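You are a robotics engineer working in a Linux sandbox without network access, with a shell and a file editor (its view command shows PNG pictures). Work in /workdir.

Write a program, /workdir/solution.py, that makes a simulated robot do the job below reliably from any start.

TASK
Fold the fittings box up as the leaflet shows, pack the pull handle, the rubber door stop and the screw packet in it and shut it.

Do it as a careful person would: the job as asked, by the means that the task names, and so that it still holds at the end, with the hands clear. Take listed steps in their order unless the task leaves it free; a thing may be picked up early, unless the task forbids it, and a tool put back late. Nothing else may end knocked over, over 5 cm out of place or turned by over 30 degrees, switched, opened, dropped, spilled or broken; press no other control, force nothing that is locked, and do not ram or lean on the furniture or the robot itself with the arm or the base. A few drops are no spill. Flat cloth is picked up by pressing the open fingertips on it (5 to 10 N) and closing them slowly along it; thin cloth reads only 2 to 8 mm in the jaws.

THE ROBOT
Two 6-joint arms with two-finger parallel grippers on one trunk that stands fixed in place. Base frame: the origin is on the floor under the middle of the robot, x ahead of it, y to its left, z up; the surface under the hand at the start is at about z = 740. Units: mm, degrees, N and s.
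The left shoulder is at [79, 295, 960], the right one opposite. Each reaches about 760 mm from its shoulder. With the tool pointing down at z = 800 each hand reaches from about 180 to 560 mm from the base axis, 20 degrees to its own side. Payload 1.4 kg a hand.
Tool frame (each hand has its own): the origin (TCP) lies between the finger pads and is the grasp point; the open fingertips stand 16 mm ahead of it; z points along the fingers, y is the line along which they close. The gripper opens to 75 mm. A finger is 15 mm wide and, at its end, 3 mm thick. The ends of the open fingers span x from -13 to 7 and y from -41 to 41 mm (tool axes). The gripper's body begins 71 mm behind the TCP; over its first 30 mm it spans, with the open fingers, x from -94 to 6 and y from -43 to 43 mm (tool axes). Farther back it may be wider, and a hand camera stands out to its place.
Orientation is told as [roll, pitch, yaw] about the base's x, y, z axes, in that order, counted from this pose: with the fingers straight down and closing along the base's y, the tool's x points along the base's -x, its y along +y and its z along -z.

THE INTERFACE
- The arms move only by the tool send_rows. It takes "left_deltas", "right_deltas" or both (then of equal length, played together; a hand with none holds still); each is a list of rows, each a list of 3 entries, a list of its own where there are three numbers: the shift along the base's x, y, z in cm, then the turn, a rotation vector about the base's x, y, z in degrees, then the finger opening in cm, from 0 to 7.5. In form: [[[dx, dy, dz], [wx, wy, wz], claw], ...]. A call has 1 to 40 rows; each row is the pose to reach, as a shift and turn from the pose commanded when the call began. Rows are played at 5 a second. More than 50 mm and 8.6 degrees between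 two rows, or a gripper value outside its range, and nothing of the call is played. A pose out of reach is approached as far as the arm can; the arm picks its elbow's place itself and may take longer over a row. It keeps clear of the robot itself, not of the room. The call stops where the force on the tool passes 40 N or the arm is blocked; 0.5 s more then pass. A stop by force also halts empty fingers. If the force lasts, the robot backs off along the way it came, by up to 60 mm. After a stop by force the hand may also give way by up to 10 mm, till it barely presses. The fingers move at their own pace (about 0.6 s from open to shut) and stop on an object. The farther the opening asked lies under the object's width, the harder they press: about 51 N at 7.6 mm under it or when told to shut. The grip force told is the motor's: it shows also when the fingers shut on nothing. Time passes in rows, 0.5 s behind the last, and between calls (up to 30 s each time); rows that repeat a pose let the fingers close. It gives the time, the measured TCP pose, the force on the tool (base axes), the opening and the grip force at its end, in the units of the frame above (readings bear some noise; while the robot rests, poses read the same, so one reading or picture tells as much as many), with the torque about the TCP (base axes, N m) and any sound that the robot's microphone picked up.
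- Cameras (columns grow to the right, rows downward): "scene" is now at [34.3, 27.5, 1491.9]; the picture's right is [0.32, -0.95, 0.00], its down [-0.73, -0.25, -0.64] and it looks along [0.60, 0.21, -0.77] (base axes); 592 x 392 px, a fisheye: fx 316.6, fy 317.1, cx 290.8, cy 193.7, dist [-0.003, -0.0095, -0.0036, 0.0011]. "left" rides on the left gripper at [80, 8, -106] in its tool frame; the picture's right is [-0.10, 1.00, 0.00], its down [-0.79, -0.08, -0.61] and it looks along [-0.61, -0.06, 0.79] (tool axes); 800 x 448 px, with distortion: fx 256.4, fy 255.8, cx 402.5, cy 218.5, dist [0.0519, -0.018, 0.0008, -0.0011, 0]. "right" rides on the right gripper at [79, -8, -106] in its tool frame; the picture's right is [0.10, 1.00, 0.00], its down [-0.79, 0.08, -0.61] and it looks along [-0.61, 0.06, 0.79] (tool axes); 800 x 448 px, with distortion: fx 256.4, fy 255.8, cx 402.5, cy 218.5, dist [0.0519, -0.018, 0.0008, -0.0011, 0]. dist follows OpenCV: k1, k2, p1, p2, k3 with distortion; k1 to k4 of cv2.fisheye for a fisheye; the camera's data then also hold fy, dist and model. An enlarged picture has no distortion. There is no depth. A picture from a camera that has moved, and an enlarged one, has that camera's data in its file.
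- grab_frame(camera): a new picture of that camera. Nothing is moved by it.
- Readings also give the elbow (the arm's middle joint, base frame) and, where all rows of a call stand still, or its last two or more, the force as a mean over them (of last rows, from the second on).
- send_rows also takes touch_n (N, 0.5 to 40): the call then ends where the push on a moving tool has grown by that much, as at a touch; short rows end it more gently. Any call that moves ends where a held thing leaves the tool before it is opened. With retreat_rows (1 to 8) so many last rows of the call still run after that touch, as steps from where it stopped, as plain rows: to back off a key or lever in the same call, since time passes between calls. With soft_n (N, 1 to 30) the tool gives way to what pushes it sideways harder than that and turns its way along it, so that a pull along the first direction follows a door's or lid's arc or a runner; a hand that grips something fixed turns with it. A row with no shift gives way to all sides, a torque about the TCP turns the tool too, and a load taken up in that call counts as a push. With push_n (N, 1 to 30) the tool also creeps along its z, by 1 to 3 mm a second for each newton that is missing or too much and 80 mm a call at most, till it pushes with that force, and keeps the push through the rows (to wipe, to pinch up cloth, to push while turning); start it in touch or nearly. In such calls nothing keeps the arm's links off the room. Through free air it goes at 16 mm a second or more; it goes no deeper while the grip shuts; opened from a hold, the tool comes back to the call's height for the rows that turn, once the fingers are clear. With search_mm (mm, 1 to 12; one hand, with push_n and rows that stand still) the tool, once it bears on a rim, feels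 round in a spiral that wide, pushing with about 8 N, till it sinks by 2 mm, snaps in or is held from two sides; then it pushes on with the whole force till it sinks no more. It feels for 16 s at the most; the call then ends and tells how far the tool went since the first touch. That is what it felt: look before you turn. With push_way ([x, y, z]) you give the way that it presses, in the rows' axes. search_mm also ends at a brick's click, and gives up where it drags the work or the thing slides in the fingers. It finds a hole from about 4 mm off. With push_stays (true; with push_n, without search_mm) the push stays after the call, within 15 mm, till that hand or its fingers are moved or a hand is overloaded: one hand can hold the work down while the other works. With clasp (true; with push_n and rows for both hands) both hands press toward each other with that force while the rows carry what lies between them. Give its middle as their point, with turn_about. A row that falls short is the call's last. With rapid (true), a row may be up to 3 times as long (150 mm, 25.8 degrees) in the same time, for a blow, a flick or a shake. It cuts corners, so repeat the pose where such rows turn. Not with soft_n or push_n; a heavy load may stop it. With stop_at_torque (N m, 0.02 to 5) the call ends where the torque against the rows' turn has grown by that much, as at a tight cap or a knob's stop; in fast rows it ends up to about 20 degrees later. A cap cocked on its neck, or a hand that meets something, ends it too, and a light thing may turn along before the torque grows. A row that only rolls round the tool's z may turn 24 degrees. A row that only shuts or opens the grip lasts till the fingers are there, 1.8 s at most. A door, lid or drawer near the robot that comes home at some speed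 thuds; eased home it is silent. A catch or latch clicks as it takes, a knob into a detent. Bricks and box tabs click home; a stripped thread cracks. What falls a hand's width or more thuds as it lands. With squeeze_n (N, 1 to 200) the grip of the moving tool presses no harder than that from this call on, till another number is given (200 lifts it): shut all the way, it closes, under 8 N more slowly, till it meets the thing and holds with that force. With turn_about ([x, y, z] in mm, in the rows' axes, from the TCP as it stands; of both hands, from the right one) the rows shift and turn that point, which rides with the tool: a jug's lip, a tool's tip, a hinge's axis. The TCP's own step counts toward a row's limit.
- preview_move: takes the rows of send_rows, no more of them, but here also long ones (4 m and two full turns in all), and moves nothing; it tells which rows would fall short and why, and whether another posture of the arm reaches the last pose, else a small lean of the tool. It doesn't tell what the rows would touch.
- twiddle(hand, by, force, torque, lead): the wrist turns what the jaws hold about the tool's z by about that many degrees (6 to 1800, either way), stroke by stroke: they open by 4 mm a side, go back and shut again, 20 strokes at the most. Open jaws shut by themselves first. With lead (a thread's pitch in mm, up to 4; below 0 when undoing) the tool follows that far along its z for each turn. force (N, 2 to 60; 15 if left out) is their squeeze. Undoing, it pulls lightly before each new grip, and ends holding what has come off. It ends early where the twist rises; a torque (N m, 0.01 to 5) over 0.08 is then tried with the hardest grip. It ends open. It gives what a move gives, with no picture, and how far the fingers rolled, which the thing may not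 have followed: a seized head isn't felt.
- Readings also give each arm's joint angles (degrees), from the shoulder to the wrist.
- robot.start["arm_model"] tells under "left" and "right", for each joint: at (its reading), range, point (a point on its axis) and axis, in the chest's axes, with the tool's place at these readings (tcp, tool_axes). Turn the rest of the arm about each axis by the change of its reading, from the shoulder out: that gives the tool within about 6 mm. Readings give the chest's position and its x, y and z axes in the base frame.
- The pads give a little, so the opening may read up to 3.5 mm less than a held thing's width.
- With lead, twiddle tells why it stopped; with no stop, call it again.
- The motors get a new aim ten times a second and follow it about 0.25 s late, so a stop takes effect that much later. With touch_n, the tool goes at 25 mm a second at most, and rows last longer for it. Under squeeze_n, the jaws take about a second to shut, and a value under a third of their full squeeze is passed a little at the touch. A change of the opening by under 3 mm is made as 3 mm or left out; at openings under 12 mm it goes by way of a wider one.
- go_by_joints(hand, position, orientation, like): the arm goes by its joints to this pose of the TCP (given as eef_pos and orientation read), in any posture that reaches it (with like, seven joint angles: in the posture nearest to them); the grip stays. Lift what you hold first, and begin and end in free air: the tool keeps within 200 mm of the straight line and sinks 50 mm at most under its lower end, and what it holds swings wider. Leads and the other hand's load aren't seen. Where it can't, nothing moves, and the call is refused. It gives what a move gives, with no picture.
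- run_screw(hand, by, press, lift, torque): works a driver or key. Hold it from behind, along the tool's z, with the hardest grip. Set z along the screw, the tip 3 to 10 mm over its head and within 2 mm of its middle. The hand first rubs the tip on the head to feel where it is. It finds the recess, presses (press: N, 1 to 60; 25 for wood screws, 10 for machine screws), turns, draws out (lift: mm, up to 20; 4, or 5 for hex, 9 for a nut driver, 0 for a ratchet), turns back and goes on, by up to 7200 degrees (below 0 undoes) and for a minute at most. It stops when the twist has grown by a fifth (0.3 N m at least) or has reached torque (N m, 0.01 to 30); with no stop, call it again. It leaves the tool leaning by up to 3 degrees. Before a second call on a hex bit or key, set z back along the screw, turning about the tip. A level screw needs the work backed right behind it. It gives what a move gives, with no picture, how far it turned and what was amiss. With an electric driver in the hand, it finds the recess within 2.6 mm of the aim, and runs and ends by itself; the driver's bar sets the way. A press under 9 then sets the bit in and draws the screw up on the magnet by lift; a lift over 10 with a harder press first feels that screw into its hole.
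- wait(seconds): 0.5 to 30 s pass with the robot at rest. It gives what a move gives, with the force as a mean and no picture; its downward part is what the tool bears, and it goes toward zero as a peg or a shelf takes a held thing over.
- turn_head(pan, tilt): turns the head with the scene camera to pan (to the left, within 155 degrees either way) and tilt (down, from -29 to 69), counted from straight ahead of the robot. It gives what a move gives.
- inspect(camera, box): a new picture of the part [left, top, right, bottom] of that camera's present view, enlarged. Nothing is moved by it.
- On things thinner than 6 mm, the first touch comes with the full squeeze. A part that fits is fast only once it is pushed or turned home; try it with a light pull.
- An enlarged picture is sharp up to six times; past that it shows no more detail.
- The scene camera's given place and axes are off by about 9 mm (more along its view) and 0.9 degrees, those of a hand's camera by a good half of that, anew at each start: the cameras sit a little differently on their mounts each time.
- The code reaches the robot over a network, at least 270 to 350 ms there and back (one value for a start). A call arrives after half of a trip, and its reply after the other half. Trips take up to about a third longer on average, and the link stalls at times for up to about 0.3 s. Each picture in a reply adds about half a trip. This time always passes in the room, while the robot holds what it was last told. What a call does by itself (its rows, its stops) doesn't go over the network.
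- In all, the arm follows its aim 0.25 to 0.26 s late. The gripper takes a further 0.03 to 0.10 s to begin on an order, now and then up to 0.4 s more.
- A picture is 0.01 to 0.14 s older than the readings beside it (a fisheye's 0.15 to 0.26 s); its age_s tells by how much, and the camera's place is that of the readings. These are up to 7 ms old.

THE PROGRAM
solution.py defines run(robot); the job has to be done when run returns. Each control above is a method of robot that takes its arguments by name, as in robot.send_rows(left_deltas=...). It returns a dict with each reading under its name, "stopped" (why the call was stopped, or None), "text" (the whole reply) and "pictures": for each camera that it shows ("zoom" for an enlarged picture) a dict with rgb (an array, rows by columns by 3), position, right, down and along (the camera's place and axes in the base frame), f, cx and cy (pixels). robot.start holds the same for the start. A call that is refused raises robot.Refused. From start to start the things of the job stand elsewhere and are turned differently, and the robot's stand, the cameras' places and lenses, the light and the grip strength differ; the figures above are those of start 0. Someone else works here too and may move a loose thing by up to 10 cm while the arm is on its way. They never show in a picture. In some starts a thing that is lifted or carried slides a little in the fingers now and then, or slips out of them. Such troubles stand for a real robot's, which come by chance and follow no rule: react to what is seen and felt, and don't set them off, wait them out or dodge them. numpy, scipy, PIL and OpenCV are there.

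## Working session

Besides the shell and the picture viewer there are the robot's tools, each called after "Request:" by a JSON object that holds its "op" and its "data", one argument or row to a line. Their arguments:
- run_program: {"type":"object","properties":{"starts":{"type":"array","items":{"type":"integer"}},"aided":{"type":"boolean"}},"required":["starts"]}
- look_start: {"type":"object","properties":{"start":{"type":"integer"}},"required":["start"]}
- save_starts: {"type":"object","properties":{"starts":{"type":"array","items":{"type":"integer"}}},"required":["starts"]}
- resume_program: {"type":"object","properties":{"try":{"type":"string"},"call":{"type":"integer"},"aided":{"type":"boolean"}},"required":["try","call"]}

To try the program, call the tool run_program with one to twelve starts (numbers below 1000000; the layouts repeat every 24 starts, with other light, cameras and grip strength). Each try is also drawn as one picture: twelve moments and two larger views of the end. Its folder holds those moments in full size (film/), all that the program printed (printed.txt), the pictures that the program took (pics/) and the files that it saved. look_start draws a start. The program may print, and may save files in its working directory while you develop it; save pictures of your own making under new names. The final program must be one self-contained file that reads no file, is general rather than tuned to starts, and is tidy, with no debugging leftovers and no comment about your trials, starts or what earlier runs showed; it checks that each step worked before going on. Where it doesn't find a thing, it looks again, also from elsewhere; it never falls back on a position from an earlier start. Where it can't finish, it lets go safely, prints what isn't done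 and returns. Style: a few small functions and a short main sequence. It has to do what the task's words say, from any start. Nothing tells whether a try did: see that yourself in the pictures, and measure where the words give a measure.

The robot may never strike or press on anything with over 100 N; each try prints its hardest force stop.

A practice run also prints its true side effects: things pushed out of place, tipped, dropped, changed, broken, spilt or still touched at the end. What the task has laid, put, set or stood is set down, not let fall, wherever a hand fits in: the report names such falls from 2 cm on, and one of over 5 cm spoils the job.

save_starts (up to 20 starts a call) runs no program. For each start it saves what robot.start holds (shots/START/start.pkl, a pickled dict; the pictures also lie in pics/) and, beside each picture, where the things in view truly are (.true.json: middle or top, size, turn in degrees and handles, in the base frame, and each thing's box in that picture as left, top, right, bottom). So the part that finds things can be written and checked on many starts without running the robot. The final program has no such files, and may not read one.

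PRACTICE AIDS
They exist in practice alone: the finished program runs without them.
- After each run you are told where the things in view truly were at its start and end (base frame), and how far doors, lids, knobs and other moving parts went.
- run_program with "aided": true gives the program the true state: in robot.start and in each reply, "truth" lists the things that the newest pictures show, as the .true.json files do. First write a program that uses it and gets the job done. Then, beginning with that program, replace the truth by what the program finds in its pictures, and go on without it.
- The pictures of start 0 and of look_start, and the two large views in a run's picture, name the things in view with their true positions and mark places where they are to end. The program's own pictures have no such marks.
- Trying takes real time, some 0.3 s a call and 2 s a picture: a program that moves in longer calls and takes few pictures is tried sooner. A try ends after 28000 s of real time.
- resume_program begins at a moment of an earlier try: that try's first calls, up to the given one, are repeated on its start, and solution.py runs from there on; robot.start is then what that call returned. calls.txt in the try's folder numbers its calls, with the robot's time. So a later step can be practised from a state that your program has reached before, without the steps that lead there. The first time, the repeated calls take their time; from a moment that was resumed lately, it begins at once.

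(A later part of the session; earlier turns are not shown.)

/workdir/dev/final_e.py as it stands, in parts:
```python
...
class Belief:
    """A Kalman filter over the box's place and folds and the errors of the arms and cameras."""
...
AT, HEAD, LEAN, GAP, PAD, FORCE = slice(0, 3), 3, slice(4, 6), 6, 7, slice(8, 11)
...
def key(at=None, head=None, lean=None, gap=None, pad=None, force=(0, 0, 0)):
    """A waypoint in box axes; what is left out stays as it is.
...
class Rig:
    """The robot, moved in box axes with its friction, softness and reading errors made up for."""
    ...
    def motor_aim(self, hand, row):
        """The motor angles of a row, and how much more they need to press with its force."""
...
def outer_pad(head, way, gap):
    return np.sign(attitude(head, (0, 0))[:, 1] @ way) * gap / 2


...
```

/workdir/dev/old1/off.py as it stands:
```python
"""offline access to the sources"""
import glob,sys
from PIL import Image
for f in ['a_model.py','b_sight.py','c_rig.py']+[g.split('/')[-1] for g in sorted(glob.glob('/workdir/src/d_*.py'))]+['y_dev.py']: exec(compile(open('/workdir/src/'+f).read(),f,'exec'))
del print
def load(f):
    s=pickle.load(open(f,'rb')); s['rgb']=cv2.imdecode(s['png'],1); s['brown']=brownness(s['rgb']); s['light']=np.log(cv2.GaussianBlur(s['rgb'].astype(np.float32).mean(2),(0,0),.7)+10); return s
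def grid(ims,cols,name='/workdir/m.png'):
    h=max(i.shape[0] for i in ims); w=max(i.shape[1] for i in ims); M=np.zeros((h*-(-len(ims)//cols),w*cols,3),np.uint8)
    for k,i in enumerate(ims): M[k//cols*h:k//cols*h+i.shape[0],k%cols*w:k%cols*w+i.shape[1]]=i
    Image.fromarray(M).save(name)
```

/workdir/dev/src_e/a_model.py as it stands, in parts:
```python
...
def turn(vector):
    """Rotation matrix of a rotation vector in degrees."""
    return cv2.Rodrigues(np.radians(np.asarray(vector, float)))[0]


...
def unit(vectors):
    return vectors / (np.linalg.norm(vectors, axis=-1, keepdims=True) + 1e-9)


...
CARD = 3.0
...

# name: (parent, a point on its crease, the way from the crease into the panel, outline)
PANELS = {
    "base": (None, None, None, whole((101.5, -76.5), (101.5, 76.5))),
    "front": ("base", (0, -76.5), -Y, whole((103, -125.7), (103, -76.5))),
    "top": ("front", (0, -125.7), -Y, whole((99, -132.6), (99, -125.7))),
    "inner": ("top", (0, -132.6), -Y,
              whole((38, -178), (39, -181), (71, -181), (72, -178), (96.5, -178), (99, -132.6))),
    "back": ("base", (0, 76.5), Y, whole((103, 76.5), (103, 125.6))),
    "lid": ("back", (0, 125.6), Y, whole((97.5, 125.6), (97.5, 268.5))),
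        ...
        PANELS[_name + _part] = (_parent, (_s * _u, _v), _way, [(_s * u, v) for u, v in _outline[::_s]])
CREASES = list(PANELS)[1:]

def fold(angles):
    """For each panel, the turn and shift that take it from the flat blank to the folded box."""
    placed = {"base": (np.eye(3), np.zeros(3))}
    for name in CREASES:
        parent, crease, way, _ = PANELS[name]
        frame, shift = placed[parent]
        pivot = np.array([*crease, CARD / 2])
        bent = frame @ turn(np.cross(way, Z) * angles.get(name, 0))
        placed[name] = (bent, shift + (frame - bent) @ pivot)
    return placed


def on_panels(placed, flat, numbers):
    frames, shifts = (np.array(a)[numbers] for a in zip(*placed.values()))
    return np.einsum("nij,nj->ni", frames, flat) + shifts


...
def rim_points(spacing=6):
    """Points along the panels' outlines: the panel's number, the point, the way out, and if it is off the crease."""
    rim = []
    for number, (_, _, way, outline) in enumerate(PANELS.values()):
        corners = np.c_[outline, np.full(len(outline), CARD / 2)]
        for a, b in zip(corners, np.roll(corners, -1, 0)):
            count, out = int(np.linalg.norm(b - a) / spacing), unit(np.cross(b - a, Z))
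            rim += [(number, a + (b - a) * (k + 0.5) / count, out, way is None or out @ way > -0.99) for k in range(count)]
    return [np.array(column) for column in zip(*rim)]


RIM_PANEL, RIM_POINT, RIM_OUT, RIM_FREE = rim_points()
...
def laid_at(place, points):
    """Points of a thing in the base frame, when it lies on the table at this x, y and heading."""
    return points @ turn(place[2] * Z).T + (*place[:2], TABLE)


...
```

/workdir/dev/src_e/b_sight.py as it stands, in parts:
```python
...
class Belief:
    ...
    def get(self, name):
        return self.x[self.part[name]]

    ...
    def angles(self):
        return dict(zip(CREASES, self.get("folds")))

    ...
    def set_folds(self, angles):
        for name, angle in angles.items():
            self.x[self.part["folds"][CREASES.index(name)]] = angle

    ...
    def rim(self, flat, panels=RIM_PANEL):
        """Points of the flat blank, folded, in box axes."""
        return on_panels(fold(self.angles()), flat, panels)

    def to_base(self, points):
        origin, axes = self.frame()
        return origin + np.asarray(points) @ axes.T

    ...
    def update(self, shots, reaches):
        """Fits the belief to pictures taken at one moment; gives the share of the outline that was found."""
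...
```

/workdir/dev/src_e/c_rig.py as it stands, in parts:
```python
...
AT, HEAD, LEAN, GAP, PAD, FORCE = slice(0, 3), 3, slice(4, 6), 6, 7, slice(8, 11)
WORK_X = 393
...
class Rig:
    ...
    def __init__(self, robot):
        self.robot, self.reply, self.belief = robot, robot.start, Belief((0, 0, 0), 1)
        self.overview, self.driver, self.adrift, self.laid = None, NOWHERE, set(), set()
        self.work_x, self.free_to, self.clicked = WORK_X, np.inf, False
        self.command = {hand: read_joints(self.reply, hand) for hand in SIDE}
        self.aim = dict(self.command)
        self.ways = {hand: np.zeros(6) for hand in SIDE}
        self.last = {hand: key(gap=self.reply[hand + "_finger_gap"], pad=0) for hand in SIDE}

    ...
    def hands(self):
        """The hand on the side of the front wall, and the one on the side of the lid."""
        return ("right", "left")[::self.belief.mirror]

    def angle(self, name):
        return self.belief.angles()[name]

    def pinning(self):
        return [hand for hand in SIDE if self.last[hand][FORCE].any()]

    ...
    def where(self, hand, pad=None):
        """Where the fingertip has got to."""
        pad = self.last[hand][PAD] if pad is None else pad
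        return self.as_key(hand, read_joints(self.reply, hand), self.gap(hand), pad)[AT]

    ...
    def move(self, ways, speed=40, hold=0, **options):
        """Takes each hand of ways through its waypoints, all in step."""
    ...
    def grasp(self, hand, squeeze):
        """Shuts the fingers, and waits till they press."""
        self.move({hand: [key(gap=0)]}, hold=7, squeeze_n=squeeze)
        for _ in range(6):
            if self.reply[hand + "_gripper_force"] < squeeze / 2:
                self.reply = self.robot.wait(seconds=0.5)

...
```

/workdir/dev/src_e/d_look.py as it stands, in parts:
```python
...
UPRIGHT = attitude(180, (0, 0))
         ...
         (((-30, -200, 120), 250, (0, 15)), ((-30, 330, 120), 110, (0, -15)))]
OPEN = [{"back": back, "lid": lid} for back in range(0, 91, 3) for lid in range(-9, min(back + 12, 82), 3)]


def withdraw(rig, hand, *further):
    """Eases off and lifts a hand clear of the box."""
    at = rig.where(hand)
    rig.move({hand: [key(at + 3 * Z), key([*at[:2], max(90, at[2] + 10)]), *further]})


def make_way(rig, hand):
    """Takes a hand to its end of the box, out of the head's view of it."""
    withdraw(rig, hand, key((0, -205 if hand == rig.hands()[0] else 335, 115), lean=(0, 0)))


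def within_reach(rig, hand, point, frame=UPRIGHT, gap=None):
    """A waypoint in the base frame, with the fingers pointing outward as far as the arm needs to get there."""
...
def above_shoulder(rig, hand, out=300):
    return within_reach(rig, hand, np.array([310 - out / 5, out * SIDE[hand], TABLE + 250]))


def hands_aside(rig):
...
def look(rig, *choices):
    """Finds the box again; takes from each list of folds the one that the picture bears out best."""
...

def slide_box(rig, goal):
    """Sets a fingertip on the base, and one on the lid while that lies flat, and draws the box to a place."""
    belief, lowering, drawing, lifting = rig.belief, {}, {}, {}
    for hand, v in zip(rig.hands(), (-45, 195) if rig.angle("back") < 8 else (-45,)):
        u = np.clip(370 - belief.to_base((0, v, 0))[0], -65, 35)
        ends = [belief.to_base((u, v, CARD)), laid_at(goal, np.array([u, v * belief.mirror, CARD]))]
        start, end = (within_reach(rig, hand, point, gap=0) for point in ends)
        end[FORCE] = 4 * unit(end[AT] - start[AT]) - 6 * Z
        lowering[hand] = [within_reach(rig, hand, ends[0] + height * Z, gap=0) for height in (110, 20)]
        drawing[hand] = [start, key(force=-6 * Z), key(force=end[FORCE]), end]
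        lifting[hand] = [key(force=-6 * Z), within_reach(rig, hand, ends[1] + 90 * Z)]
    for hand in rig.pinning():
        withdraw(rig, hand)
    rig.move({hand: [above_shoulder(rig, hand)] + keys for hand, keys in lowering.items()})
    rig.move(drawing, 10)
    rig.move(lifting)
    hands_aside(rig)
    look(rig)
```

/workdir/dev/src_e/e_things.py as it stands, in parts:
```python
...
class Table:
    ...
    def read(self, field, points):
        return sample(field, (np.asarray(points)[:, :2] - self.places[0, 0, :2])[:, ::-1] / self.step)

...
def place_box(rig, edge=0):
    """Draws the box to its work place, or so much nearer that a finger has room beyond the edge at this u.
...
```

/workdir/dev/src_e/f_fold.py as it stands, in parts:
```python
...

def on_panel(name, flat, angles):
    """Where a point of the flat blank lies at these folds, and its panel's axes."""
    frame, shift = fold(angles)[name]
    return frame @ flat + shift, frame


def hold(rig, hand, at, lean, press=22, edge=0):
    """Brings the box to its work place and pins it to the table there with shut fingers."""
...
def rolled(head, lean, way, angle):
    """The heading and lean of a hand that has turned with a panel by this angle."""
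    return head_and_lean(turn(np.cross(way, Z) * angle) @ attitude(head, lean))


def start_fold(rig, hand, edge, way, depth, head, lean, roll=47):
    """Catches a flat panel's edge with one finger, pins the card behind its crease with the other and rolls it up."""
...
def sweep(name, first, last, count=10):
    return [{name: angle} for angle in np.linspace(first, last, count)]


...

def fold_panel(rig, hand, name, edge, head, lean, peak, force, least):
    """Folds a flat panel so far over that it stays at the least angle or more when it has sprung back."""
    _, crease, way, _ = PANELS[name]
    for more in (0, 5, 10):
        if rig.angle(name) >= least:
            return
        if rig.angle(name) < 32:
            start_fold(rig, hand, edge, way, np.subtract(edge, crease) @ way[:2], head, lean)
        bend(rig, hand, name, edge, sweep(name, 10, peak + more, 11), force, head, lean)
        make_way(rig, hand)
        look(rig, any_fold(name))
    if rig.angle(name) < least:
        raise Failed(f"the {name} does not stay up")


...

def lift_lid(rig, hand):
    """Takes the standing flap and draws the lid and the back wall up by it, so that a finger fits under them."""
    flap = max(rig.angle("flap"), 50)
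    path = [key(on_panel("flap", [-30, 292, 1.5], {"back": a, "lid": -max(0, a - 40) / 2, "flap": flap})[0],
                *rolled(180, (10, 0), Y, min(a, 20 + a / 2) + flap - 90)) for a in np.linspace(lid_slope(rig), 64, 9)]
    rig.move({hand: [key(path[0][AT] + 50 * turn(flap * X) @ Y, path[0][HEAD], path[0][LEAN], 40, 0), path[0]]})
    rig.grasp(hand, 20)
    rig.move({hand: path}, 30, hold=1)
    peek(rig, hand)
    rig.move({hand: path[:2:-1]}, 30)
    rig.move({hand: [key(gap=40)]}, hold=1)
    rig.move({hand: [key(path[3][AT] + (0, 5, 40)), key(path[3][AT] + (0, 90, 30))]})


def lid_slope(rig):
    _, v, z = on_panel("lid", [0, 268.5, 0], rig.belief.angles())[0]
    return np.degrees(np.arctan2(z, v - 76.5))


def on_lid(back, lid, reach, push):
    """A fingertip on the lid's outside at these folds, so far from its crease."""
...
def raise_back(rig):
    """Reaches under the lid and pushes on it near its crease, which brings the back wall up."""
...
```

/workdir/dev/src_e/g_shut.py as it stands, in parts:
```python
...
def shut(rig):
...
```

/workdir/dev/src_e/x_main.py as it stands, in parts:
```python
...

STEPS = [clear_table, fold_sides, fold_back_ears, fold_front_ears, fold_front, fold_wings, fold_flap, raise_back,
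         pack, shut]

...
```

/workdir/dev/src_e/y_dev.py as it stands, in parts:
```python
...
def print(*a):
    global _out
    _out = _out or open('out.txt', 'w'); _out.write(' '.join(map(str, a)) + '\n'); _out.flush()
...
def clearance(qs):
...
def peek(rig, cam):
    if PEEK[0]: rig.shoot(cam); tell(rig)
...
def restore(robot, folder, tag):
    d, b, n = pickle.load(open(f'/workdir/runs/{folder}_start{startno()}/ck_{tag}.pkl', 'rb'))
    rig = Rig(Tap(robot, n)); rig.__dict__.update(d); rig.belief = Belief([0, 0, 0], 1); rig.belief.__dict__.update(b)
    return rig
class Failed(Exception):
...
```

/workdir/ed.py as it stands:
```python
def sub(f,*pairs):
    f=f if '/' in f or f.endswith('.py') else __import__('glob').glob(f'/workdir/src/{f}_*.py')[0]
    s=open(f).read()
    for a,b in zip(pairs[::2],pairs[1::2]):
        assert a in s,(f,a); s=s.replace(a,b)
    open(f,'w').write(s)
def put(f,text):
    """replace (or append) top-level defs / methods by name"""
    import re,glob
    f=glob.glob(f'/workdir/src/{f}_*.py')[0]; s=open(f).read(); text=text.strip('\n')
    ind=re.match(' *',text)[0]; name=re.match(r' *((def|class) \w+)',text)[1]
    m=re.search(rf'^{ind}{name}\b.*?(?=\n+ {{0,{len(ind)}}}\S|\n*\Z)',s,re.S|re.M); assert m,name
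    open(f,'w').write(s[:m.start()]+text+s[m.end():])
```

```bash
cd /workdir && cat off.py | cut -c1-220; cat > t10.py <<'E'
from off import *
import types
def Q(hand,k,place=(393,-85,0)):
    B=Belief(place,1); r=types.SimpleNamespace(belief=B,ways={hand:np.zeros(6)},berth=lambda *a:0)
    return np.r_[Rig.motor_aim(r,hand,k)[0],k[GAP]]
work={'fw sf':key((94,228,3),81,(45,-22),29,-20),'fw sf0':key((90,228,3),90,(0,-20),56,outer_pad(90,-X,56)),'fw end':key((69,228,9),90,(0,-20),70,outer_pad(90,X,70)),
 'nw sf':key((-94,228,3),99,(-45,-22),29,20),'nw end':key((-69,228,9),90,(0,-20),70,outer_pad(90,-X,70)),
 'flap end':key((-15,268,31),180,(0,0),70,35),'flap end-15':key((-15,268,31),180,(0,-15),70,35),'flap sf':key((-15,266,3),180,(0,47),30,-20)}
work['fw sf'][PAD]=outer_pad(90,-X,41); work['nw sf'][PAD]=outer_pad(90,X,41)
for name,pin in {'now':key((-15,136,3),180,(0,25),0,0),'flapnow':key((-15,-12,3),180,(0,32),0,0),'astride':key((-15,92,3),180,(0,0),75,0),'astride10':key((-15,92,3),180,(10,0),75,0),'astride20':key((-10,92,3),180,(20,0),75,0),'in':key((-15,54,3),180,(10,36),75,-37)}.items():
    q=Q('right',pin); print(name,q.round(), Q('right',pin,(403,-50,0)).round(),{n:round(clearance({'right':q,'left':Q('left',k)})) for n,k in work.items()})
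E
python3 t10.py; cmp solution.py /tmp/final_e.py; grep -h CLOSE runs/0[78]*/out.txt | awk '{print $3}' | sort -n | uniq -c | head -20 | tr '\n' ';'; grep -h "NOTE" runs/0[4-8]*/out.txt | grep -i "itself\|other arm\|other hand" | cut -c1-220 | head -5; grep -n peek src/[d-g]*.py
```

```text
"""offline access to the sources"""
import glob,sys
from PIL import Image
for f in [g.split('/')[-1] for g in sorted(glob.glob('/workdir/src/[a-y]_*.py'))]: exec(compile(open('/workdir/src/'+f).read(),f,'exec'))
del print
def load(f):
    s=pickle.load(open(f,'rb')); s['rgb']=cv2.imdecode(s['png'],1); s.update(tones(s['rgb'])); return s
def grid(ims,cols,name='/workdir/m.png'):
    h=max(i.shape[0] for i in ims); w=max(i.shape[1] for i in ims); M=np.zeros((h*-(-len(ims)//cols),w*cols,3),np.uint8)
    for k,i in enumerate(ims): M[k//cols*h:k//cols*h+i.shape[0],k%cols*w:k%cols*w+i.shape[1]]=i
    Image.fromarray(M).save(name)
import warnings; warnings.simplefilter('ignore')
def bel(s):
    B=Belief([0,0,0],s['mirror']); B.x=s['x'].copy(); B.fix_robot(); return B
now [ 37.  52.  86.  26. -20.  40.   0.] [ 39.  58.  75.  31. -19.  42.   0.] {'fw sf': 27, 'fw sf0': 13, 'fw end': 13, 'nw sf': 21, 'nw end': 46, 'flap end': 13, 'flap end-15': 49, 'flap sf': -60}
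flapnow [ 16.  42. 109.  19. -31.  19.   0.] [ 21.  45. 104.  19. -30.  24.   0.] {'fw sf': 167, 'fw sf0': 171, 'fw end': 165, 'nw sf': 174, 'nw end': 183, 'flap end': 173, 'flap end-15': 206, 'flap sf': 86}
astride [40. 58. 68. 53.  0. 40. 75.] [42. 67. 51. 62.  0. 42. 75.] {'fw sf': 9, 'fw sf0': 15, 'fw end': 13, 'nw sf': 0, 'nw end': 31, 'flap end': 6, 'flap end-15': 30, 'flap sf': -68}
astride10 [43. 50. 83. 39.  7. 42. 75.] [45. 57. 69. 46.  7. 45. 75.] {'fw sf': 5, 'fw sf0': 7, 'fw end': -3, 'nw sf': -1, 'nw end': 11, 'flap end': 13, 'flap end-15': 32, 'flap sf': -61}
astride20 [45. 45. 93. 27. 14. 43. 75.] [47. 51. 81. 33. 15. 46. 75.] {'fw sf': 4, 'fw sf0': 13, 'fw end': -2, 'nw sf': 1, 'nw end': 8, 'flap end': 19, 'flap end-15': 33, 'flap sf': -32}
in [ 30.  37. 115.  -0. -25.  36.  75.] [ 33.  41. 107.   2. -24.  40.  75.] {'fw sf': 48, 'fw sf0': 84, 'fw end': 66, 'nw sf': 44, 'nw end': 54, 'flap end': 60, 'flap end-15': 78, 'flap sf': 9}
      2 6;      2 7;      1 9;      1 10;      3 11;      1 12;      3 13;      3 14;      2 15;      7 16;      3 17;      1 18;      3 19;      3 20;      4 21;      2 22;      3 23;      1 24;      1 25;NOTE 231 ['right hand out of reach, approached as far as the arm can: row 1 (row 1: the arm would meet the other arm; short by 10.0 mm and 2.0 degrees)']
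NOTE 311 ['left hand out of reach, approached as far as the arm can: row 1 (row 1: the arm would meet the other arm; short by 8.0 mm and 1.0 degrees)']
NOTE 317 ['right hand out of reach, approached as far as the arm can: row 10 (row 10: the arm would meet the other arm; short by 4.0 mm and 1.0 degrees)']
NOTE 319 ['left hand out of reach, approached as far as the arm can: row 1 (row 1: the arm would meet the other arm; short by 13.0 mm and 1.0 degrees)', 'right hand out of reach, approached as far as the arm can: row 1 (
NOTE 322 ['left hand out of reach, approached as far as the arm can: row 6 (row 6: the arm would meet the other arm; short by 4.0 mm and 2.0 degrees)']
src/f_fold.py:59:        peek(rig, hand)
src/f_fold.py:79:    peek(rig, hand)
src/f_fold.py:131:    peek(rig, hand)
src/f_fold.py:142:    peek(rig, hand)
src/f_fold.py:202:    peek(rig, hand)
src/f_fold.py:204:    peek(rig, hand)
src/f_fold.py:224:    peek(rig, hand)
src/f_fold.py:227:        peek(rig, hand)
src/f_fold.py:229:        peek(rig, hand)
src/f_fold.py:232:            peek(rig, hand)
src/f_fold.py:240:    peek(rig, hand)
src/f_fold.py:244:        peek(rig, hand)
src/f_fold.py:247:            peek(rig, hand)
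src/f_fold.py:304:    peek(rig, hand)
src/f_fold.py:333:    peek(rig, back)
src/f_fold.py:335:    peek(rig, back)
src/g_shut.py:22:    peek(rig, front)
src/g_shut.py:35:    peek(rig, front)
src/g_shut.py:41:    peek(rig, front)
src/g_shut.py:75:        peek(rig, front)
```

```bash
cd /workdir && cat > t10.py <<'E'
from off import *
import types
def Q(hand,k,place=(393,-85,0)):
    B=Belief(place,1); r=types.SimpleNamespace(belief=B,ways={hand:np.zeros(6)},berth=lambda *a:0)
    q,p=Rig.motor_aim(r,hand,k); return np.r_[q+p*PR,k[GAP]]
def work(v,lean,head=90):
    W={}
    for n,s in(('f',1),('n',-1)):
        way=s*X; pad=-outer_pad(head,way,41)
        W[n+'sf']=[key((s*94,v,3),*rolled(head,(0,lean),way,a),g,pad*g/41,-Z*(23-a/5)) for a,g in((0,56),(24,36),(47,30))]
        W[n+'b']=[key((s*u,v,z),head,(0,lean),70,outer_pad(head,way,70),-Z*f) for u,z,f in((147,2,0),(97,31,0),(69,9,8))]
    return W
for PR in (0,1):
  for name,pin,v,lean in [('now',key((-15,136,3),180,(0,25),0,0,-22*Z),228,-20)]+[(f'ast {u} {pv} {lu}',key((u,pv,3),180,(lu,0),75,0,-22*Z),v,l) for u,pv,lu in((-15,92,0),(-15,85,0),(-25,90,0),(-5,90,0),(-15,90,-8)) for v,l in((228,-20),(234,-28))]:
    q=Q('right',pin); print(PR,name,v,lean,q[:6].round(),{n:min(round(clearance({'right':q,'left':Q('left',k)})) for k in ks) for n,ks in work(v,lean).items()})
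for v,l in((228,-20),(234,-28)):
    for n,ks in work(v,l).items(): print(v,n,[Q('left',k)[:6].round().astype(int).tolist() for k in ks[::2]])
E
python3 t10.py
```

```text
0 now 228 -20 [ 37.  52.  86.  26. -20.  40.] {'fsf': 1, 'fb': 12, 'nsf': 20, 'nb': 46}
0 ast -15 92 0 228 -20 [40. 58. 68. 53.  0. 40.] {'fsf': 0, 'fb': 5, 'nsf': -2, 'nb': 31}
0 ast -15 92 0 234 -28 [40. 58. 68. 53.  0. 40.] {'fsf': 23, 'fb': 15, 'nsf': 21, 'nb': 51}
0 ast -15 85 0 228 -20 [39. 57. 71. 52.  0. 39.] {'fsf': 6, 'fb': 9, 'nsf': 4, 'nb': 37}
0 ast -15 85 0 234 -28 [39. 57. 71. 52.  0. 39.] {'fsf': 30, 'fb': 22, 'nsf': 27, 'nb': 55}
0 ast -25 90 0 228 -20 [41. 56. 73. 51.  0. 41.] {'fsf': 4, 'fb': 7, 'nsf': 0, 'nb': 26}
0 ast -25 90 0 234 -28 [41. 56. 73. 51.  0. 41.] {'fsf': 26, 'fb': 18, 'nsf': 24, 'nb': 51}
0 ast -5 90 0 228 -20 [39. 60. 65. 55.  0. 39.] {'fsf': 3, 'fb': 7, 'nsf': 3, 'nb': 36}
0 ast -5 90 0 234 -28 [39. 60. 65. 55.  0. 39.] {'fsf': 27, 'fb': 18, 'nsf': 23, 'nb': 54}
0 ast -15 90 -8 228 -20 [38. 67. 54. 65. -5. 38.] {'fsf': 14, 'fb': 3, 'nsf': 4, 'nb': 37}
0 ast -15 90 -8 234 -28 [38. 67. 54. 65. -5. 38.] {'fsf': 30, 'fb': 18, 'nsf': 24, 'nb': 55}
1 now 228 -20 [37. 59. 90. 30. -9. 37.] {'fsf': 63, 'fb': 47, 'nsf': 50, 'nb': 71}
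1 ast -15 92 0 228 -20 [40. 65. 72. 48.  4. 40.] {'fsf': 36, 'fb': 5, 'nsf': 28, 'nb': 34}
1 ast -15 92 0 234 -28 [40. 65. 72. 48.  4. 40.] {'fsf': 54, 'fb': 29, 'nsf': 58, 'nb': 63}
1 ast -15 85 0 228 -20 [39. 64. 74. 47.  4. 39.] {'fsf': 42, 'fb': 11, 'nsf': 33, 'nb': 41}
1 ast -15 85 0 234 -28 [39. 64. 74. 47.  4. 39.] {'fsf': 61, 'fb': 34, 'nsf': 64, 'nb': 68}
1 ast -25 90 0 228 -20 [41. 63. 76. 46.  4. 41.] {'fsf': 36, 'fb': 5, 'nsf': 30, 'nb': 35}
1 ast -25 90 0 234 -28 [41. 63. 76. 46.  4. 41.] {'fsf': 55, 'fb': 27, 'nsf': 55, 'nb': 59}
1 ast -5 90 0 228 -20 [39. 67. 68. 50.  4. 39.] {'fsf': 37, 'fb': 9, 'nsf': 28, 'nb': 37}
1 ast -5 90 0 234 -28 [39. 67. 68. 50.  4. 39.] {'fsf': 58, 'fb': 31, 'nsf': 61, 'nb': 70}
1 ast -15 90 -8 228 -20 [38. 73. 57. 57.  1. 38.] {'fsf': 28, 'fb': 8, 'nsf': 19, 'nb': 39}
1 ast -15 90 -8 234 -28 [38. 73. 57. 57.  1. 38.] {'fsf': 49, 'fb': 28, 'nsf': 54, 'nb': 73}
228 fsf [[-17, 63, 76, 44, 16, 73], [-25, 43, 137, -29, 3, 71]]
228 fb [[-17, 54, 77, 43, 19, 72], [-21, 41, 105, 33, 18, 68]]
228 nsf [[-33, 21, 146, 15, 17, 54], [-21, 60, 86, 63, 31, 75]]
228 nb [[-32, 19, 141, 10, 17, 56], [-25, 30, 123, 20, 17, 64]]
234 fsf [[-13, 61, 80, 41, 21, 77], [-19, 43, 140, -33, 13, 74]]
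234 fb [[-13, 52, 81, 40, 27, 75], [-16, 40, 109, 30, 25, 71]]
234 nsf [[-27, 20, 151, 12, 21, 58], [-16, 59, 91, 60, 35, 78]]
234 nb [[-26, 17, 145, 5, 25, 61], [-20, 28, 127, 17, 24, 69]]
```

```bash
cd /workdir && grep -ln "def withdraw\|def slide_box\|def hold(\|def lift_lid\|^STEPS\|def fold_wings\|self.overview, self.driver" src/*.py && cat > e.py <<'E'
from ed import *
sub('c', "self.work_x, self.free_to, self.clicked = WORK_X, np.inf, False", "self.work_x, self.free_to, self.clicked, self.held_back = WORK_X, np.inf, False, {}")
put('d','''
def withdraw(rig, hand, *further):
    """Eases off and lifts a hand clear of the box; one that holds the lid back first lets it spring up."""
    if hand in rig.held_back:
        rig.move({hand: [key(FOOT, pad=-38, force=-9 * Z), key(lean=(0, 32), force=-6 * Z)]}, 20)
        rig.belief.set_folds(rig.held_back.pop(hand))
    at = rig.where(hand)
    rig.move({hand: [key(at + 3 * Z), key([*at[:2], max(90, at[2] + 10)]), *further]})
''')
sub('d',"for lid in range(-9, min(back + 12, 82), 3)]\n","for lid in range(-9, min(back + 12, 82), 3)]\n# Where one finger stands on the base while the other holds the lid back.\nFOOT = np.array([-15, 55, CARD])\n")
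put('d','''
def slide_box(rig, goal):
    """Sets a fingertip on the base, and one on the lid unless that stands steep, and draws the box to a place."""
    belief, lowering, drawing, lifting = rig.belief, {}, {}, {}
    clear = max(110, belief.rim(RIM_POINT)[:, 2].max() + 30)
    for hand, (v, height) in zip(rig.hands(), [(-45, 110)] + [(195, clear)] * (lid_slope(rig) < 45)):
        u = np.clip(370 - belief.to_base((0, v, 0))[0], -65, 35)
        ends = [belief.to_base((u, v, CARD)), laid_at(goal, np.array([u, v * belief.mirror, CARD]))]
        start, end = (within_reach(rig, hand, point, gap=0) for point in ends)
        end[FORCE] = 4 * unit(end[AT] - start[AT]) - 6 * Z
        lowering[hand] = [within_reach(rig, hand, ends[0] + above * Z, gap=0) for above in (height, 20)]
        drawing[hand] = [start, key(force=-6 * Z), key(force=end[FORCE]), end]
        lifting[hand] = within_reach(rig, hand, ends[1] + height * Z)
    for hand in rig.pinning():
        withdraw(rig, hand)
    rig.move({hand: [above_shoulder(rig, hand), keys[0]] for hand, keys in lowering.items()})
    for hand, keys in lowering.items():
        rig.move({hand: keys[1:]})
    rig.move({hand: keys + [key(force=-6 * Z)] for hand, keys in drawing.items()}, 10)
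    for hand in reversed(lifting):
        rig.move({hand: [lifting[hand]]})
    hands_aside(rig)
    look(rig)
'''.replace("* (lid_slope(rig) < 45)","* int(lid_slope(rig) < 45)").replace('''    rig.move({hand: keys + [key(force=-6 * Z)] for hand, keys in drawing.items()}, 10)
''','''    rig.move(drawing, 10)
    rig.move({hand: [key(force=-6 * Z)] for hand in drawing})
'''))
S='''def lid_slope(rig):
    _, v, z = on_panel("lid", [0, 268.5, 0], rig.belief.angles())[0]
    return np.degrees(np.arctan2(z, v - 76.5))


'''
sub('f',"def fold_panel(rig, hand, name, edge, head, lean, peak, force, least):","def fold_panel(rig, hand, name, edge, head, lean, peak, force, least, curled=False):",
 "if rig.angle(name) < 32:","if rig.angle(name) < 32 and not curled:")
put('f','''
def lift_lid(rig, hand):
    """Curls the flap's edge, takes it and draws the lid and the back wall up by it, so that a finger fits under them."""
    if rig.angle("flap") < 32:
        start_fold(rig, hand, (-15, 310), Y, 41.5, 180, (0, 0))
        rig.belief.set_folds({"flap": 18})
    path = [key(on_panel("flap", [-30, 292, 1.5], {"back": a, "lid": -max(0, a - 40) / 2, "flap": 50})[0],
                *rolled(180, (10, 0), Y, min(a, 20 + a / 2) - 40)) for a in np.linspace(0, 64, 9)]
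    rig.move({hand: [key(path[0][AT] + (0, 30, 40), path[0][HEAD], path[0][LEAN], 56, 0), key(path[0][AT] + 14 * Y)]})
    peek(rig, hand)
    rig.move({hand: path[:1]}, 14)
    rig.grasp(hand, 20)
    peek(rig, hand)
    rig.move({hand: path}, 30, hold=1)
    peek(rig, hand)
    rig.move({hand: path[:2:-1]}, 30)
    rig.move({hand: [key(gap=40)]}, hold=1)
    rig.move({hand: [key(path[3][AT] + (0, 40, 15)), key(path[3][AT] + (0, 90, 30))]})
''')
import re
f='src/f_fold.py'; s=open(f).read()
s=re.sub(r'def fold_wings\(rig\):.*?(?=def lift_lid)','',s,flags=re.S)
s=s.rstrip('\n')+'''


def hold_lid_back(rig, hand, edge=0):
    """Pins the base with one finger and, with the other, lays the lid back on the table against its spring."""
    place_box(rig, edge)
    if hand not in rig.pinning():
        rig.move({hand: [key(FOOT + 80 * Z, 180, (0, 32), 75, -38), key(FOOT + 10 * Z)]})
        rig.move({hand: [key(FOOT), key(force=-7 * Z)]}, 12)
        rig.move({hand: [key(lean=(0, 0), force=-9 * Z), key(FOOT + 45 * Y, pad=7, force=-24 * Z)]}, 20)
        rig.held_back.setdefault(hand, {name: rig.angle(name) for name in ("back", "lid")})
        rig.belief.set_folds({"back": 0, "lid": 0})
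        look(rig)


def fold_wings_and_flap(rig):
    """The flap is only half folded: its spring against the front wall is what keeps the lid shut."""
    front, back = rig.hands()
    for name, u in (("far wing", 138), ("near wing", -138)):
        hold_lid_back(rig, front, u)
        fold_panel(rig, back, name, (u, 232), 90, (0, -25), peak=168, force=8, least=84)
    hold_lid_back(rig, front)
    fold_panel(rig, back, "flap", (-15, 310), 180, (0, -14), peak=93, force=3, least=40, curled=True)
    make_way(rig, front)
    look(rig, OPEN)
    if lid_slope(rig) < 28:
        raise_back(rig)
'''
open(f,'w').write(s)
sub('x',"fold_front, fold_wings, fold_flap, raise_back,\n         pack, shut]","fold_front, raise_back, fold_wings_and_flap,\n         pack, shut]")
E
python3 e.py; grep -n "def raise_back\|def lid_slope\|def on_lid" src/*.py; PEEK=all TRIES=1 ./mk.sh 088 fold_front fold_wings_and_flap
```

```text
src/c_rig.py
src/d_look.py
src/f_fold.py
src/x_main.py
src/f_fold.py:301:def lid_slope(rig):
src/f_fold.py:306:def on_lid(back, lid, reach, push):
src/f_fold.py:312:def raise_back(rig):../runs/088_start247/out.txt:CHECKPOINT fold_front_ears 136 t=372
../runs/088_start247/out.txt:CHECKPOINT fold_front 176 t=484
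../runs/088_start250/out.txt:CHECKPOINT fold_front_ears 112 t=316
../runs/088_start250/out.txt:CHECKPOINT fold_front 153 t=432
../runs/088_start253/out.txt:CHECKPOINT fold_front_ears 135 t=376
../runs/088_start253/out.txt:CHECKPOINT fold_front 175 t=490
```

Request:
{"op": "resume_program", "data": {
  "try": "088_start250",
  "call": 153,
  "aided": true
}}

```text
start 250: the program ran to its end; ended at 627 s after 72 calls; force stops 0; side effects: none; picture: runs/100_start250/film.png
truly, at the start (base frame, mm): fittings box middle [383.0, -77.0, 741.0], turned -162.0 degrees; pull handle middle [435.0, 369.0, 750.0], turned -20.0 degrees; fittings box inside top [384.0, -78.0, 743.0], turned -162.0 degrees; rubber door stop middle [229.0, 414.0, 750.0], turned 108.0 degrees; screw packet middle [755.0, -298.0, 750.0], turned 87.0 degrees; fittings box right side middle [263.0, -115.0, 741.0], turned to 0.0 degrees (shut 90.0, open 0.0); fittings box front wall middle [352.0, 20.0, 741.0], turned to -0.0 degrees (shut 90.0, open 0.0); fittings box right front ear middle [232.0, -17.0, 741.0], turned to -0.0 degrees (shut 90.0, open 0.0); fittings box back wall middle [414.0, -173.0, 741.0], turned to -0.0 degrees (shut 90.0, open 0.0); fittings box wall top middle [344.0, 46.0, 741.0], turned to -0.0 degrees (shut 90.0, open 0.0); fittings box right back ear middle [294.0, -211.0, 741.0], turned to 0.0 degrees (shut 90.0, open 0.0); fittings box inner wall middle [336.0, 73.0, 741.0], turned to -0.0 degrees (shut 90.0, open 0.0); fittings box left side middle [503.0, -38.0, 741.0], turned to 0.0 degrees (shut 90.0, open 0.0); fittings box left front ear middle [472.0, 59.0, 741.0], turned to -0.0 degrees (shut 90.0, open 0.0); fittings box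 left back ear middle [534.0, -134.0, 741.0], turned to 0.0 degrees (shut 90.0, open 0.0); fittings box lid middle [443.0, -265.0, 741.0], turned to 0.0 degrees (shut 90.0, open 0.0)
truly, at the end (base frame, mm): fittings box middle [384.0, 75.0, 741.0], turned 179.0 degrees; pull handle middle [435.0, 369.0, 750.0], turned -20.0 degrees; fittings box inside top [384.0, 73.0, 743.0], turned 179.0 degrees; rubber door stop middle [229.0, 414.0, 750.0], turned 108.0 degrees; screw packet middle [755.0, -298.0, 750.0], turned 87.0 degrees; electric cross screwdriver middle [484.0, 520.0, 899.0], turned -90.0 degrees; hanger screw middle [370.0, 503.0, 762.0], turned 0.0 degrees; hanger screw middle [370.0, 528.0, 762.0], turned 0.0 degrees; hanger screw middle [370.0, 553.0, 762.0], turned 0.0 degrees; hanger screw middle [370.0, 578.0, 762.0], turned 0.0 degrees; way bar (green end pushed in: it drives in; red: o middle [479.0, 520.0, 848.0], slid to 5.0 (shut -5.0, open 5.0); screw block middle [370.0, 540.0, 750.0], turned -90.0 degrees; hub cap middle [300.0, 655.0, 745.0], turned 0.0 degrees; electric cross screwdriver shaft middle [485.0, 520.0, 795.0], turned to -0.0 degrees (shut 0.0, open 360.0); tool block middle [485.0, 520.0, 775.0], turned -90.0 degrees; fittings box lid flap middle [379.0, -212.0, 756.0], turned to 21.7 degrees (shut 90.0, open 0.0)
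truly, parts that move: fittings box right side turns from 90 (shut) to 0 (open) degrees: 0 at the start, 0 to 138.7 on the way, 89 at the end; fittings box front wall turns from 90 (shut) to 0 (open) degrees: -0 at the start, -0.1 to 93 on the way, 89.4 at the end; fittings box right front ear turns from 90 (shut) to 0 (open) degrees: -0 at the start, -7.3 to 139.8 on the way, 89.6 at the end; fittings box back wall turns from 90 (shut) to 0 (open) degrees: -0 at the start, -0 to 90.5 on the way, 2 at the end; fittings box wall top turns from 90 (shut) to 0 (open) degrees: -0 at the start, -0.1 to 89.4 on the way, 87.3 at the end; fittings box right back ear turns from 90 (shut) to 0 (open) degrees: 0 at the start, -7.3 to 163.5 on the way, 87.2 at the end; fittings box inner wall turns from 90 (shut) to 0 (open) degrees: -0 at the start, -0.1 to 108.7 on the way, 91.8 at the end; fittings box left side turns from 90 (shut) to 0 (open) degrees: 0 at the start, 0 to 137.3 on the way, 89 at the end
```

```bash
cd /workdir; d=$(ls runs | tail -1); echo $d; cat runs/$d/out.txt | sed -E 's/ f=0 0 0//' | cut -c1-190; tail -5 runs/$d/printed.txt
```

```text
100_start250
154 l at=-26 -45 113 o=182 0 0 d=-2 4 0 F=4 3 0 g=2
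154 r at=-34 195 113 o=182 0 0 d=-1 -2 -2 F=4 -3 1 g=0
155 l at=-26 -45 23 o=182 0 0 d=-2 -1 0 F=-1 0 -1 g=0
156 r at=-34 195 23 o=182 0 0 d=0 1 1 F=0 -1 -2 g=0
157 l at=-30 -30 3 o=182 0 0 d=-9 12 -2 f=-1 4 -6 F=4 3 -4 g=0
157 r at=-44 210 3 o=182 0 0 d=-11 9 -1 f=-2 3 -6 F=-5 4 -4 g=0
158 l at=-30 -30 3 o=182 0 0 d=-5 5 -1 f=0 0 -6 F=0 -1 0 g=0
158 r at=-45 210 3 o=182 0 0 d=-9 5 0 f=0 0 -6 F=1 -1 -2 g=0
159 r at=-44 210 113 o=182 0 0 d=1 1 2 F=0 0 2 g=0
160 l at=-30 -30 113 o=182 0 0 d=3 -1 1 F=-2 -1 3 g=0
DRIVER 161 send_rows [484, 520, 899, -90, 0]
161 l at=-171 -374 250 o=182 0 0 d=0 -1 1 F=3 -2 3 g=0
161 r at=-199 565 250 o=182 0 0 d=0 2 0 F=2 3 3 g=0
   T 162 nfe=90 x=401 y=88 | saw  fit 0.99 err [-7.7 -0.7  0.2]
163 l at=-15 30 13 o=180 0 36 d=-3 2 1 F=-1 1 -2 g=0
164 l at=-15 30 3 o=180 0 36 d=-5 -3 -6 f=0 0 -16 F=0 -2 -16 g=0
   T 165 front=89 top=88 inner=92 fs=89 ffe=90 fbe=88 ns=89 nbe=87 | saw  fit 0.97 err [-7.9 -0.5  0.3]
166 r at=-15 262 13 o=180 0 -2 d=-1 -1 -1 F=-1 0 -3 g=56
167 r at=-15 262 3 o=180 0 -2 d=-3 -4 -4 f=0 -4 -23 F=-1 -4 -26 g=46
168 r at=-15 266 3 o=180 0 24 d=-4 0 -4 f=0 -2 -18 F=3 -4 -18 g=37
169 r at=-15 266 3 o=180 0 47 d=-5 0 -4 f=0 0 -14 F=3 -4 -14 g=35
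170 r at=-15 262 48 o=180 0 0 d=0 1 0 F=-4 2 1 g=57
171 r at=-30 298 20 o=184 11 -40 d=-4 3 0 F=0 -3 -6 g=57
   T 172 flap=23 
173 r at=-30 284 20 o=184 11 -40 d=1 4 2 F=-3 -3 0 g=57
174 r at=-30 284 20 o=184 11 -40 d=-1 0 -2 F=2 -1 -2 g=21
   T 176 lid=2 flap=47 
177 r at=-30 181 181 o=179 10 12 d=-2 -6 -4 F=4 -4 3 g=2
   T 178 back=47 lid=14 flap=40 
179 r at=-30 258 102 o=181 10 -16 d=-1 -5 1 F=2 2 -2 g=3
180 r at=-30 258 102 o=181 10 -16 d=1 1 0 F=-3 0 0 g=40
181 r at=-30 348 132 o=181 10 -16 d=-1 -1 1 F=0 0 3 g=40
   T 182 back=16 flap=24 | saw back=15 lid=3 fit 0.99 err [-7.9 -1.7  0.2]
183 r at=-75 305 16 o=180 0 -52 d=0 0 0 F=3 1 -2 g=0
184 r at=-10 117 75 o=180 0 -52 d=-2 3 -4 F=0 -2 -2 g=0
   T 185 back=55 lid=8 flap=22 
186 r at=-10 68 80 o=180 0 -52 d=1 4 -6 f=0 -3 -1 F=4 -6 -2 g=0
   T 187 back=90 fbe=90 nbe=90 
188 r at=-40 310 50 o=180 0 -20 d=0 2 -1 F=-4 1 1 g=0
189 r at=0 335 115 o=180 0 0 d=1 -1 -1 F=5 -1 0 g=0
   T 190 back=37 fbe=88 nbe=88 | saw back=42(37) lid=-6 fit 0.99 err [-7.3 -1.6 -0.4]
191 l at=0 -205 115 o=180 0 0 d=2 0 0 F=4 0 0 g=0
CHECKPOINT raise_back 191 t=530
192 l at=-15 55 13 o=180 0 32 d=-4 0 -1 F=-1 0 -2 g=75
193 l at=-15 55 3 o=180 0 32 d=-5 -2 -3 f=0 0 -7 F=1 1 -10 g=75
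194 l at=-15 100 3 o=180 0 0 d=-5 0 -5 f=0 0 -24 F=1 2 -23 g=75
   T 195 back=-0 lid=0 | saw  fit 0.98 err [-7.4 -0.7 -0.1]
CLOSE 196 22
NOTE 196 ['stopped in row 24 (left hand): the arm was blocked (hand on something outside); the commanded pose is now the measured one']
NOTE 197 ['left hand out of reach, approached as far as the arm can: row 1 (row 1: the arm would meet the other arm; short by 44.0 mm and 5.0 degrees)']
197 r at=90 232 13 o=90 -2 -25 d=-10 2 17 F=1 0 2 g=56
CLOSE 198 15
198 r at=90 232 3 o=91 -4 -24 d=1 2 -2 f=-4 0 -23 F=-3 0 -20 g=38
CLOSE 199 25
199 r at=94 232 3 o=85 22 -26 d=-38 9 -7 f=-2 0 -18 F=-3 1 -11 g=0
CLOSE 200 8
NOTE 200 ['right hand out of reach, approached as far as the arm can: row 4 (row 4: the arm would meet the other arm; short by 4.0 mm and 1.0 degrees)']
201 r at=90 232 48 o=90 0 -25 d=-11 0 -37 F=0 0 1 g=0
CLOSE 202 11
202 r at=90 232 13 o=90 -1 -25 d=-1 1 -1 F=0 0 -3 g=56
CLOSE 203 19
203 r at=90 232 3 o=90 -1 -25 d=-15 2 -6 f=-4 0 -23 F=0 -2 -27 g=35
CLOSE 204 25
204 r at=94 232 3 o=85 22 -26 d=-27 3 -9 f=-2 0 -18 F=-1 1 -13 g=0
CLOSE 205 12
205 r at=90 232 48 o=90 0 -25 d=3 1 0 F=6 0 0 g=56
CLOSE 206 7
NOTE 206 ['right hand out of reach, approached as far as the arm can: row 1 (row 1: the arm would meet the other arm; short by 4.0 mm and 1.0 degrees)']
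206 r at=90 232 13 o=91 -3 -25 d=2 0 39 F=6 -2 0 g=56
CLOSE 207 16
207 r at=90 232 3 o=90 0 -25 d=-12 2 -8 f=-4 0 -23 F=-3 -2 -28 g=41
CLOSE 208 25
208 r at=94 232 3 o=85 22 -26 d=-22 1 -7 f=-2 0 -18 F=1 -1 -18 g=10
CLOSE 209 12
210 r at=90 232 48 o=90 0 -25 d=-4 -1 -5 F=-2 1 0 g=56
CLOSE 211 8
NOTE 211 ['right hand out of reach, approached as far as the arm can: row 1 (row 1: the arm would meet the other arm; short by 28.0 mm and 3.0 degrees)']
211 r at=90 232 13 o=90 -2 -25 d=-3 0 31 F=-4 0 0 g=56
CLOSE 212 16
212 r at=90 232 3 o=91 -2 -25 d=-13 7 -5 f=-4 0 -23 F=-3 1 -23 g=40
CLOSE 213 25
213 r at=94 232 3 o=85 22 -26 d=-35 13 -5 f=-2 0 -18 F=-1 1 -14 g=14
CLOSE 214 6
215 r at=90 232 48 o=90 0 -25 d=0 3 -2 F=6 -1 1 g=56
CLOSE 216 5
NOTE 216 ['right hand out of reach, approached as far as the arm can: row 1 (row 1: the arm would meet the other arm; short by 29.0 mm and 3.0 degrees)']
216 r at=90 232 13 o=90 0 -25 d=-1 4 34 F=2 -1 1 g=56
CLOSE 217 15
217 r at=90 232 3 o=89 -1 -25 d=-15 1 -5 f=-4 0 -23 F=-2 0 -24 g=36
CLOSE 218 25
218 r at=94 232 3 o=85 22 -26 d=-30 2 -8 f=-2 0 -18 F=-2 0 -9 g=0
CLOSE 219 12
220 r at=90 232 48 o=90 0 -25 d=6 -1 7 F=0 1 -1 g=56
FAILED 220 a panel's edge could not be lifted 
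CLOSE 221 18
221 l at=-15 55 3 o=180 0 32 d=-5 0 -1 f=0 0 -6 F=-2 -3 -5 g=75
223 l at=0 -205 115 o=180 0 0 d=2 -1 0 F=1 -1 1 g=75
224 r at=0 335 115 o=90 0 0 d=2 -1 -1 F=-5 1 -1 g=56
GAVE UP a panel's edge could not be lifted
225 l at=-178 -381 250 o=180 0 0 d=1 -2 0 F=2 -3 2 g=75
225 r at=-176 559 250 o=180 0 0 d=0 3 -1 F=2 3 2 g=56
```

```bash
cd /workdir && cp dev/src_e/c_rig.py dev/src_e/d_look.py src/ && grep -n "CREASES" src/*.py | cut -c1-150; cat > e.py <<'E'
from ed import *
import re
sub('a','''# name: (parent, a point on its crease, the way from the crease into the panel, outline)''','''# name: (parent, a point on its crease, the way from the crease into the panel, outline)
# The base and the back wall have no parent: the crease between them lies on the table, and both rise from there.''',
 '"base": (None, None, None,','"base": (None, (0, 76.5), -Y,','"back": ("base", (0, 76.5)','"back": (None, (0, 76.5)',
 'CREASES = list(PANELS)[1:]','CREASES = list(PANELS)',
 '''    placed = {"base": (np.eye(3), np.zeros(3))}
    for name in CREASES:
        parent, crease, way, _ = PANELS[name]
        frame, shift = placed[parent]
''','''    placed = {}
    for name, (parent, crease, way, _) in PANELS.items():
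        frame, shift = placed[parent] if parent else (np.eye(3), np.zeros(3))
''','way is None or out @ way','out @ way')
put('d','''
def withdraw(rig, hand, *further):
    """Eases off and lifts a hand clear of the box; the one that has rocked it onto its back first sets it down."""
    if hand == rig.hands()[0] and rig.angle("base") > 8:
        rock(rig, hand, "base", 20, 3)
    at = rig.where(hand)
    rig.move({hand: [key(at + 3 * Z), key([*at[:2], max(90, at[2] + 10)]), *further]})
''')
sub('d','def withdraw(','''def rock(rig, hand, name, v, press):
    """Rocks the box on its back crease, by a fingertip at v, till the base or the back wall lies on the table."""
    other, angle = "back" if name == "base" else "base", rig.angle(name)
    path = [on_panel(name, [-15, v, CARD], {name: share * angle})[0] for share in (1, 0.5, 0)]
    rig.move({hand: [key(), key(rig.where(hand) + 50 * Z), key(path[0] + 55 * Z, 180, (0, 25), 0, 0), key(path[0] + 12 * Z)]})
    rig.move({hand: [key(at) for at in path] + [key(force=-press * Z)]}, 8)
    rig.belief.set_folds({name: 0, other: angle, "lid": 0})


def withdraw(''')
put('d','''
def slide_box(rig, goal):
    """Draws the box to a place by a fingertip on its base and one on its flat lid, or else by one hand in it."""
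    belief, lowering, drawing, lifting = rig.belief, {}, {}, {}
    spread = rig.angle("back") >= 8 and not rig.laid
    spots, gap, tips = ((-10,), 75, 2) if spread else ((-45,) if rig.laid else (-45, 195), 0, 1)
    for hand, v in zip(rig.hands(), spots):
        u, press = np.clip(370 - belief.to_base((0, v, 0))[0], -65, 35), -6 * tips * Z

        def over(place, height):
            point = laid_at(place, np.array([u, v * belief.mirror, CARD + height]))
            return within_reach(rig, hand, point, turn(spread * place[2] * Z) @ UPRIGHT, gap)

        start, end = over(belief.get("place"), 0), over(goal, 0)
        end[FORCE] = 4 * tips * unit(end[AT] - start[AT]) + press
        lowering[hand] = [over(belief.get("place"), height) for height in (110, 20)]
        drawing[hand] = [start, key(force=press), key(force=end[FORCE]), end]
        lifting[hand] = [key(force=press), over(goal, 90)]
    for hand in rig.pinning():
        withdraw(rig, hand)
    rig.move({hand: [above_shoulder(rig, hand)] + keys for hand, keys in lowering.items()})
    rig.move(drawing, 10)
    rig.move(lifting)
    hands_aside(rig)
    look(rig)
''')
P='''def on_panel(name, flat, angles):
    """Where a point of the flat blank lies at these folds, and its panel's axes."""
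    frame, shift = fold(angles)[name]
    return frame @ flat + shift, frame


'''
sub('f',P,''); sub('a','def on_panels(',P+'def on_panels(')
f='src/f_fold.py'; s=open(f).read()
s=s[:s.index('def hold_lid_back')]+'''def hold_on_back(rig, hand, edge=0):
    """Rocks the box onto its back wall, whose fold stays as it is, and pins the lid to the table."""
    place_box(rig, edge)
    if hand not in rig.pinning():
        rock(rig, hand, "back", 136, 22)
        look(rig, sweep("base", 10, 56, 24))


def fold_wings_and_flap(rig):
    """The flap is only half folded: its spring against the front wall is what keeps the lid shut."""
    front, back = rig.hands()
    for name, u in (("far wing", 138), ("near wing", -138)):
        hold_on_back(rig, front, u)
        fold_panel(rig, back, name, (u, 228), 90, (0, -20), peak=168, force=8, least=84)
    hold_on_back(rig, front)
    fold_panel(rig, back, "flap", (-15, 310), 180, (0, -14), peak=93, force=3, least=40, curled=True)
    make_way(rig, front)
    look(rig, OPEN)
    if lid_slope(rig) < 28:
        raise_back(rig)
'''
open(f,'w').write(s)
sub('f','set_folds({"flap": 18})','set_folds({"flap": 22})')
sub('y',"rig.belief.__dict__.update(b)\n","""new = rig.belief
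    if len(b['x']) < len(new.x):
        k = np.delete(np.arange(len(new.x)), 3); new.x[k] = b['x']; new.spread[np.ix_(k, k)] = b['spread']; new.mirror, new.brink = b['mirror'], b.get('brink', 0)
    else: new.__dict__.update(b)
""")
E
python3 e.py; grep -n "def laid_at" -A3 src/*.py; PEEK=fold_wings_and_flap TRIES=1 ./mk.sh 100 raise_back fold_wings_and_flap
```

```text
src/a_model.py:140:CREASES = list(PANELS)[1:]
src/a_model.py:146:    for name in CREASES:
src/b_sight.py:114:        doubts = {"place": [15, 15, 3], "folds": [SURE] * len(CREASES),
src/b_sight.py:135:        return dict(zip(CREASES, self.get("folds")))
src/b_sight.py:144:            self.x[self.part["folds"][CREASES.index(name)]] = angle
src/y_dev.py:32:def true_angles(T, mirror): return {n: T[true_name(n, mirror)]['now'] for n in CREASES if true_name(n, mirror) in T}
src/a_model.py:242:def laid_at(place, points):
src/a_model.py-243-    """Points of a thing in the base frame, when it lies on the table at this x, y and heading."""
src/a_model.py-244-    return points @ turn(place[2] * Z).T + (*place[:2], TABLE)
src/a_model.py-245-CHECKPOINT raise_back 191 t=530
```

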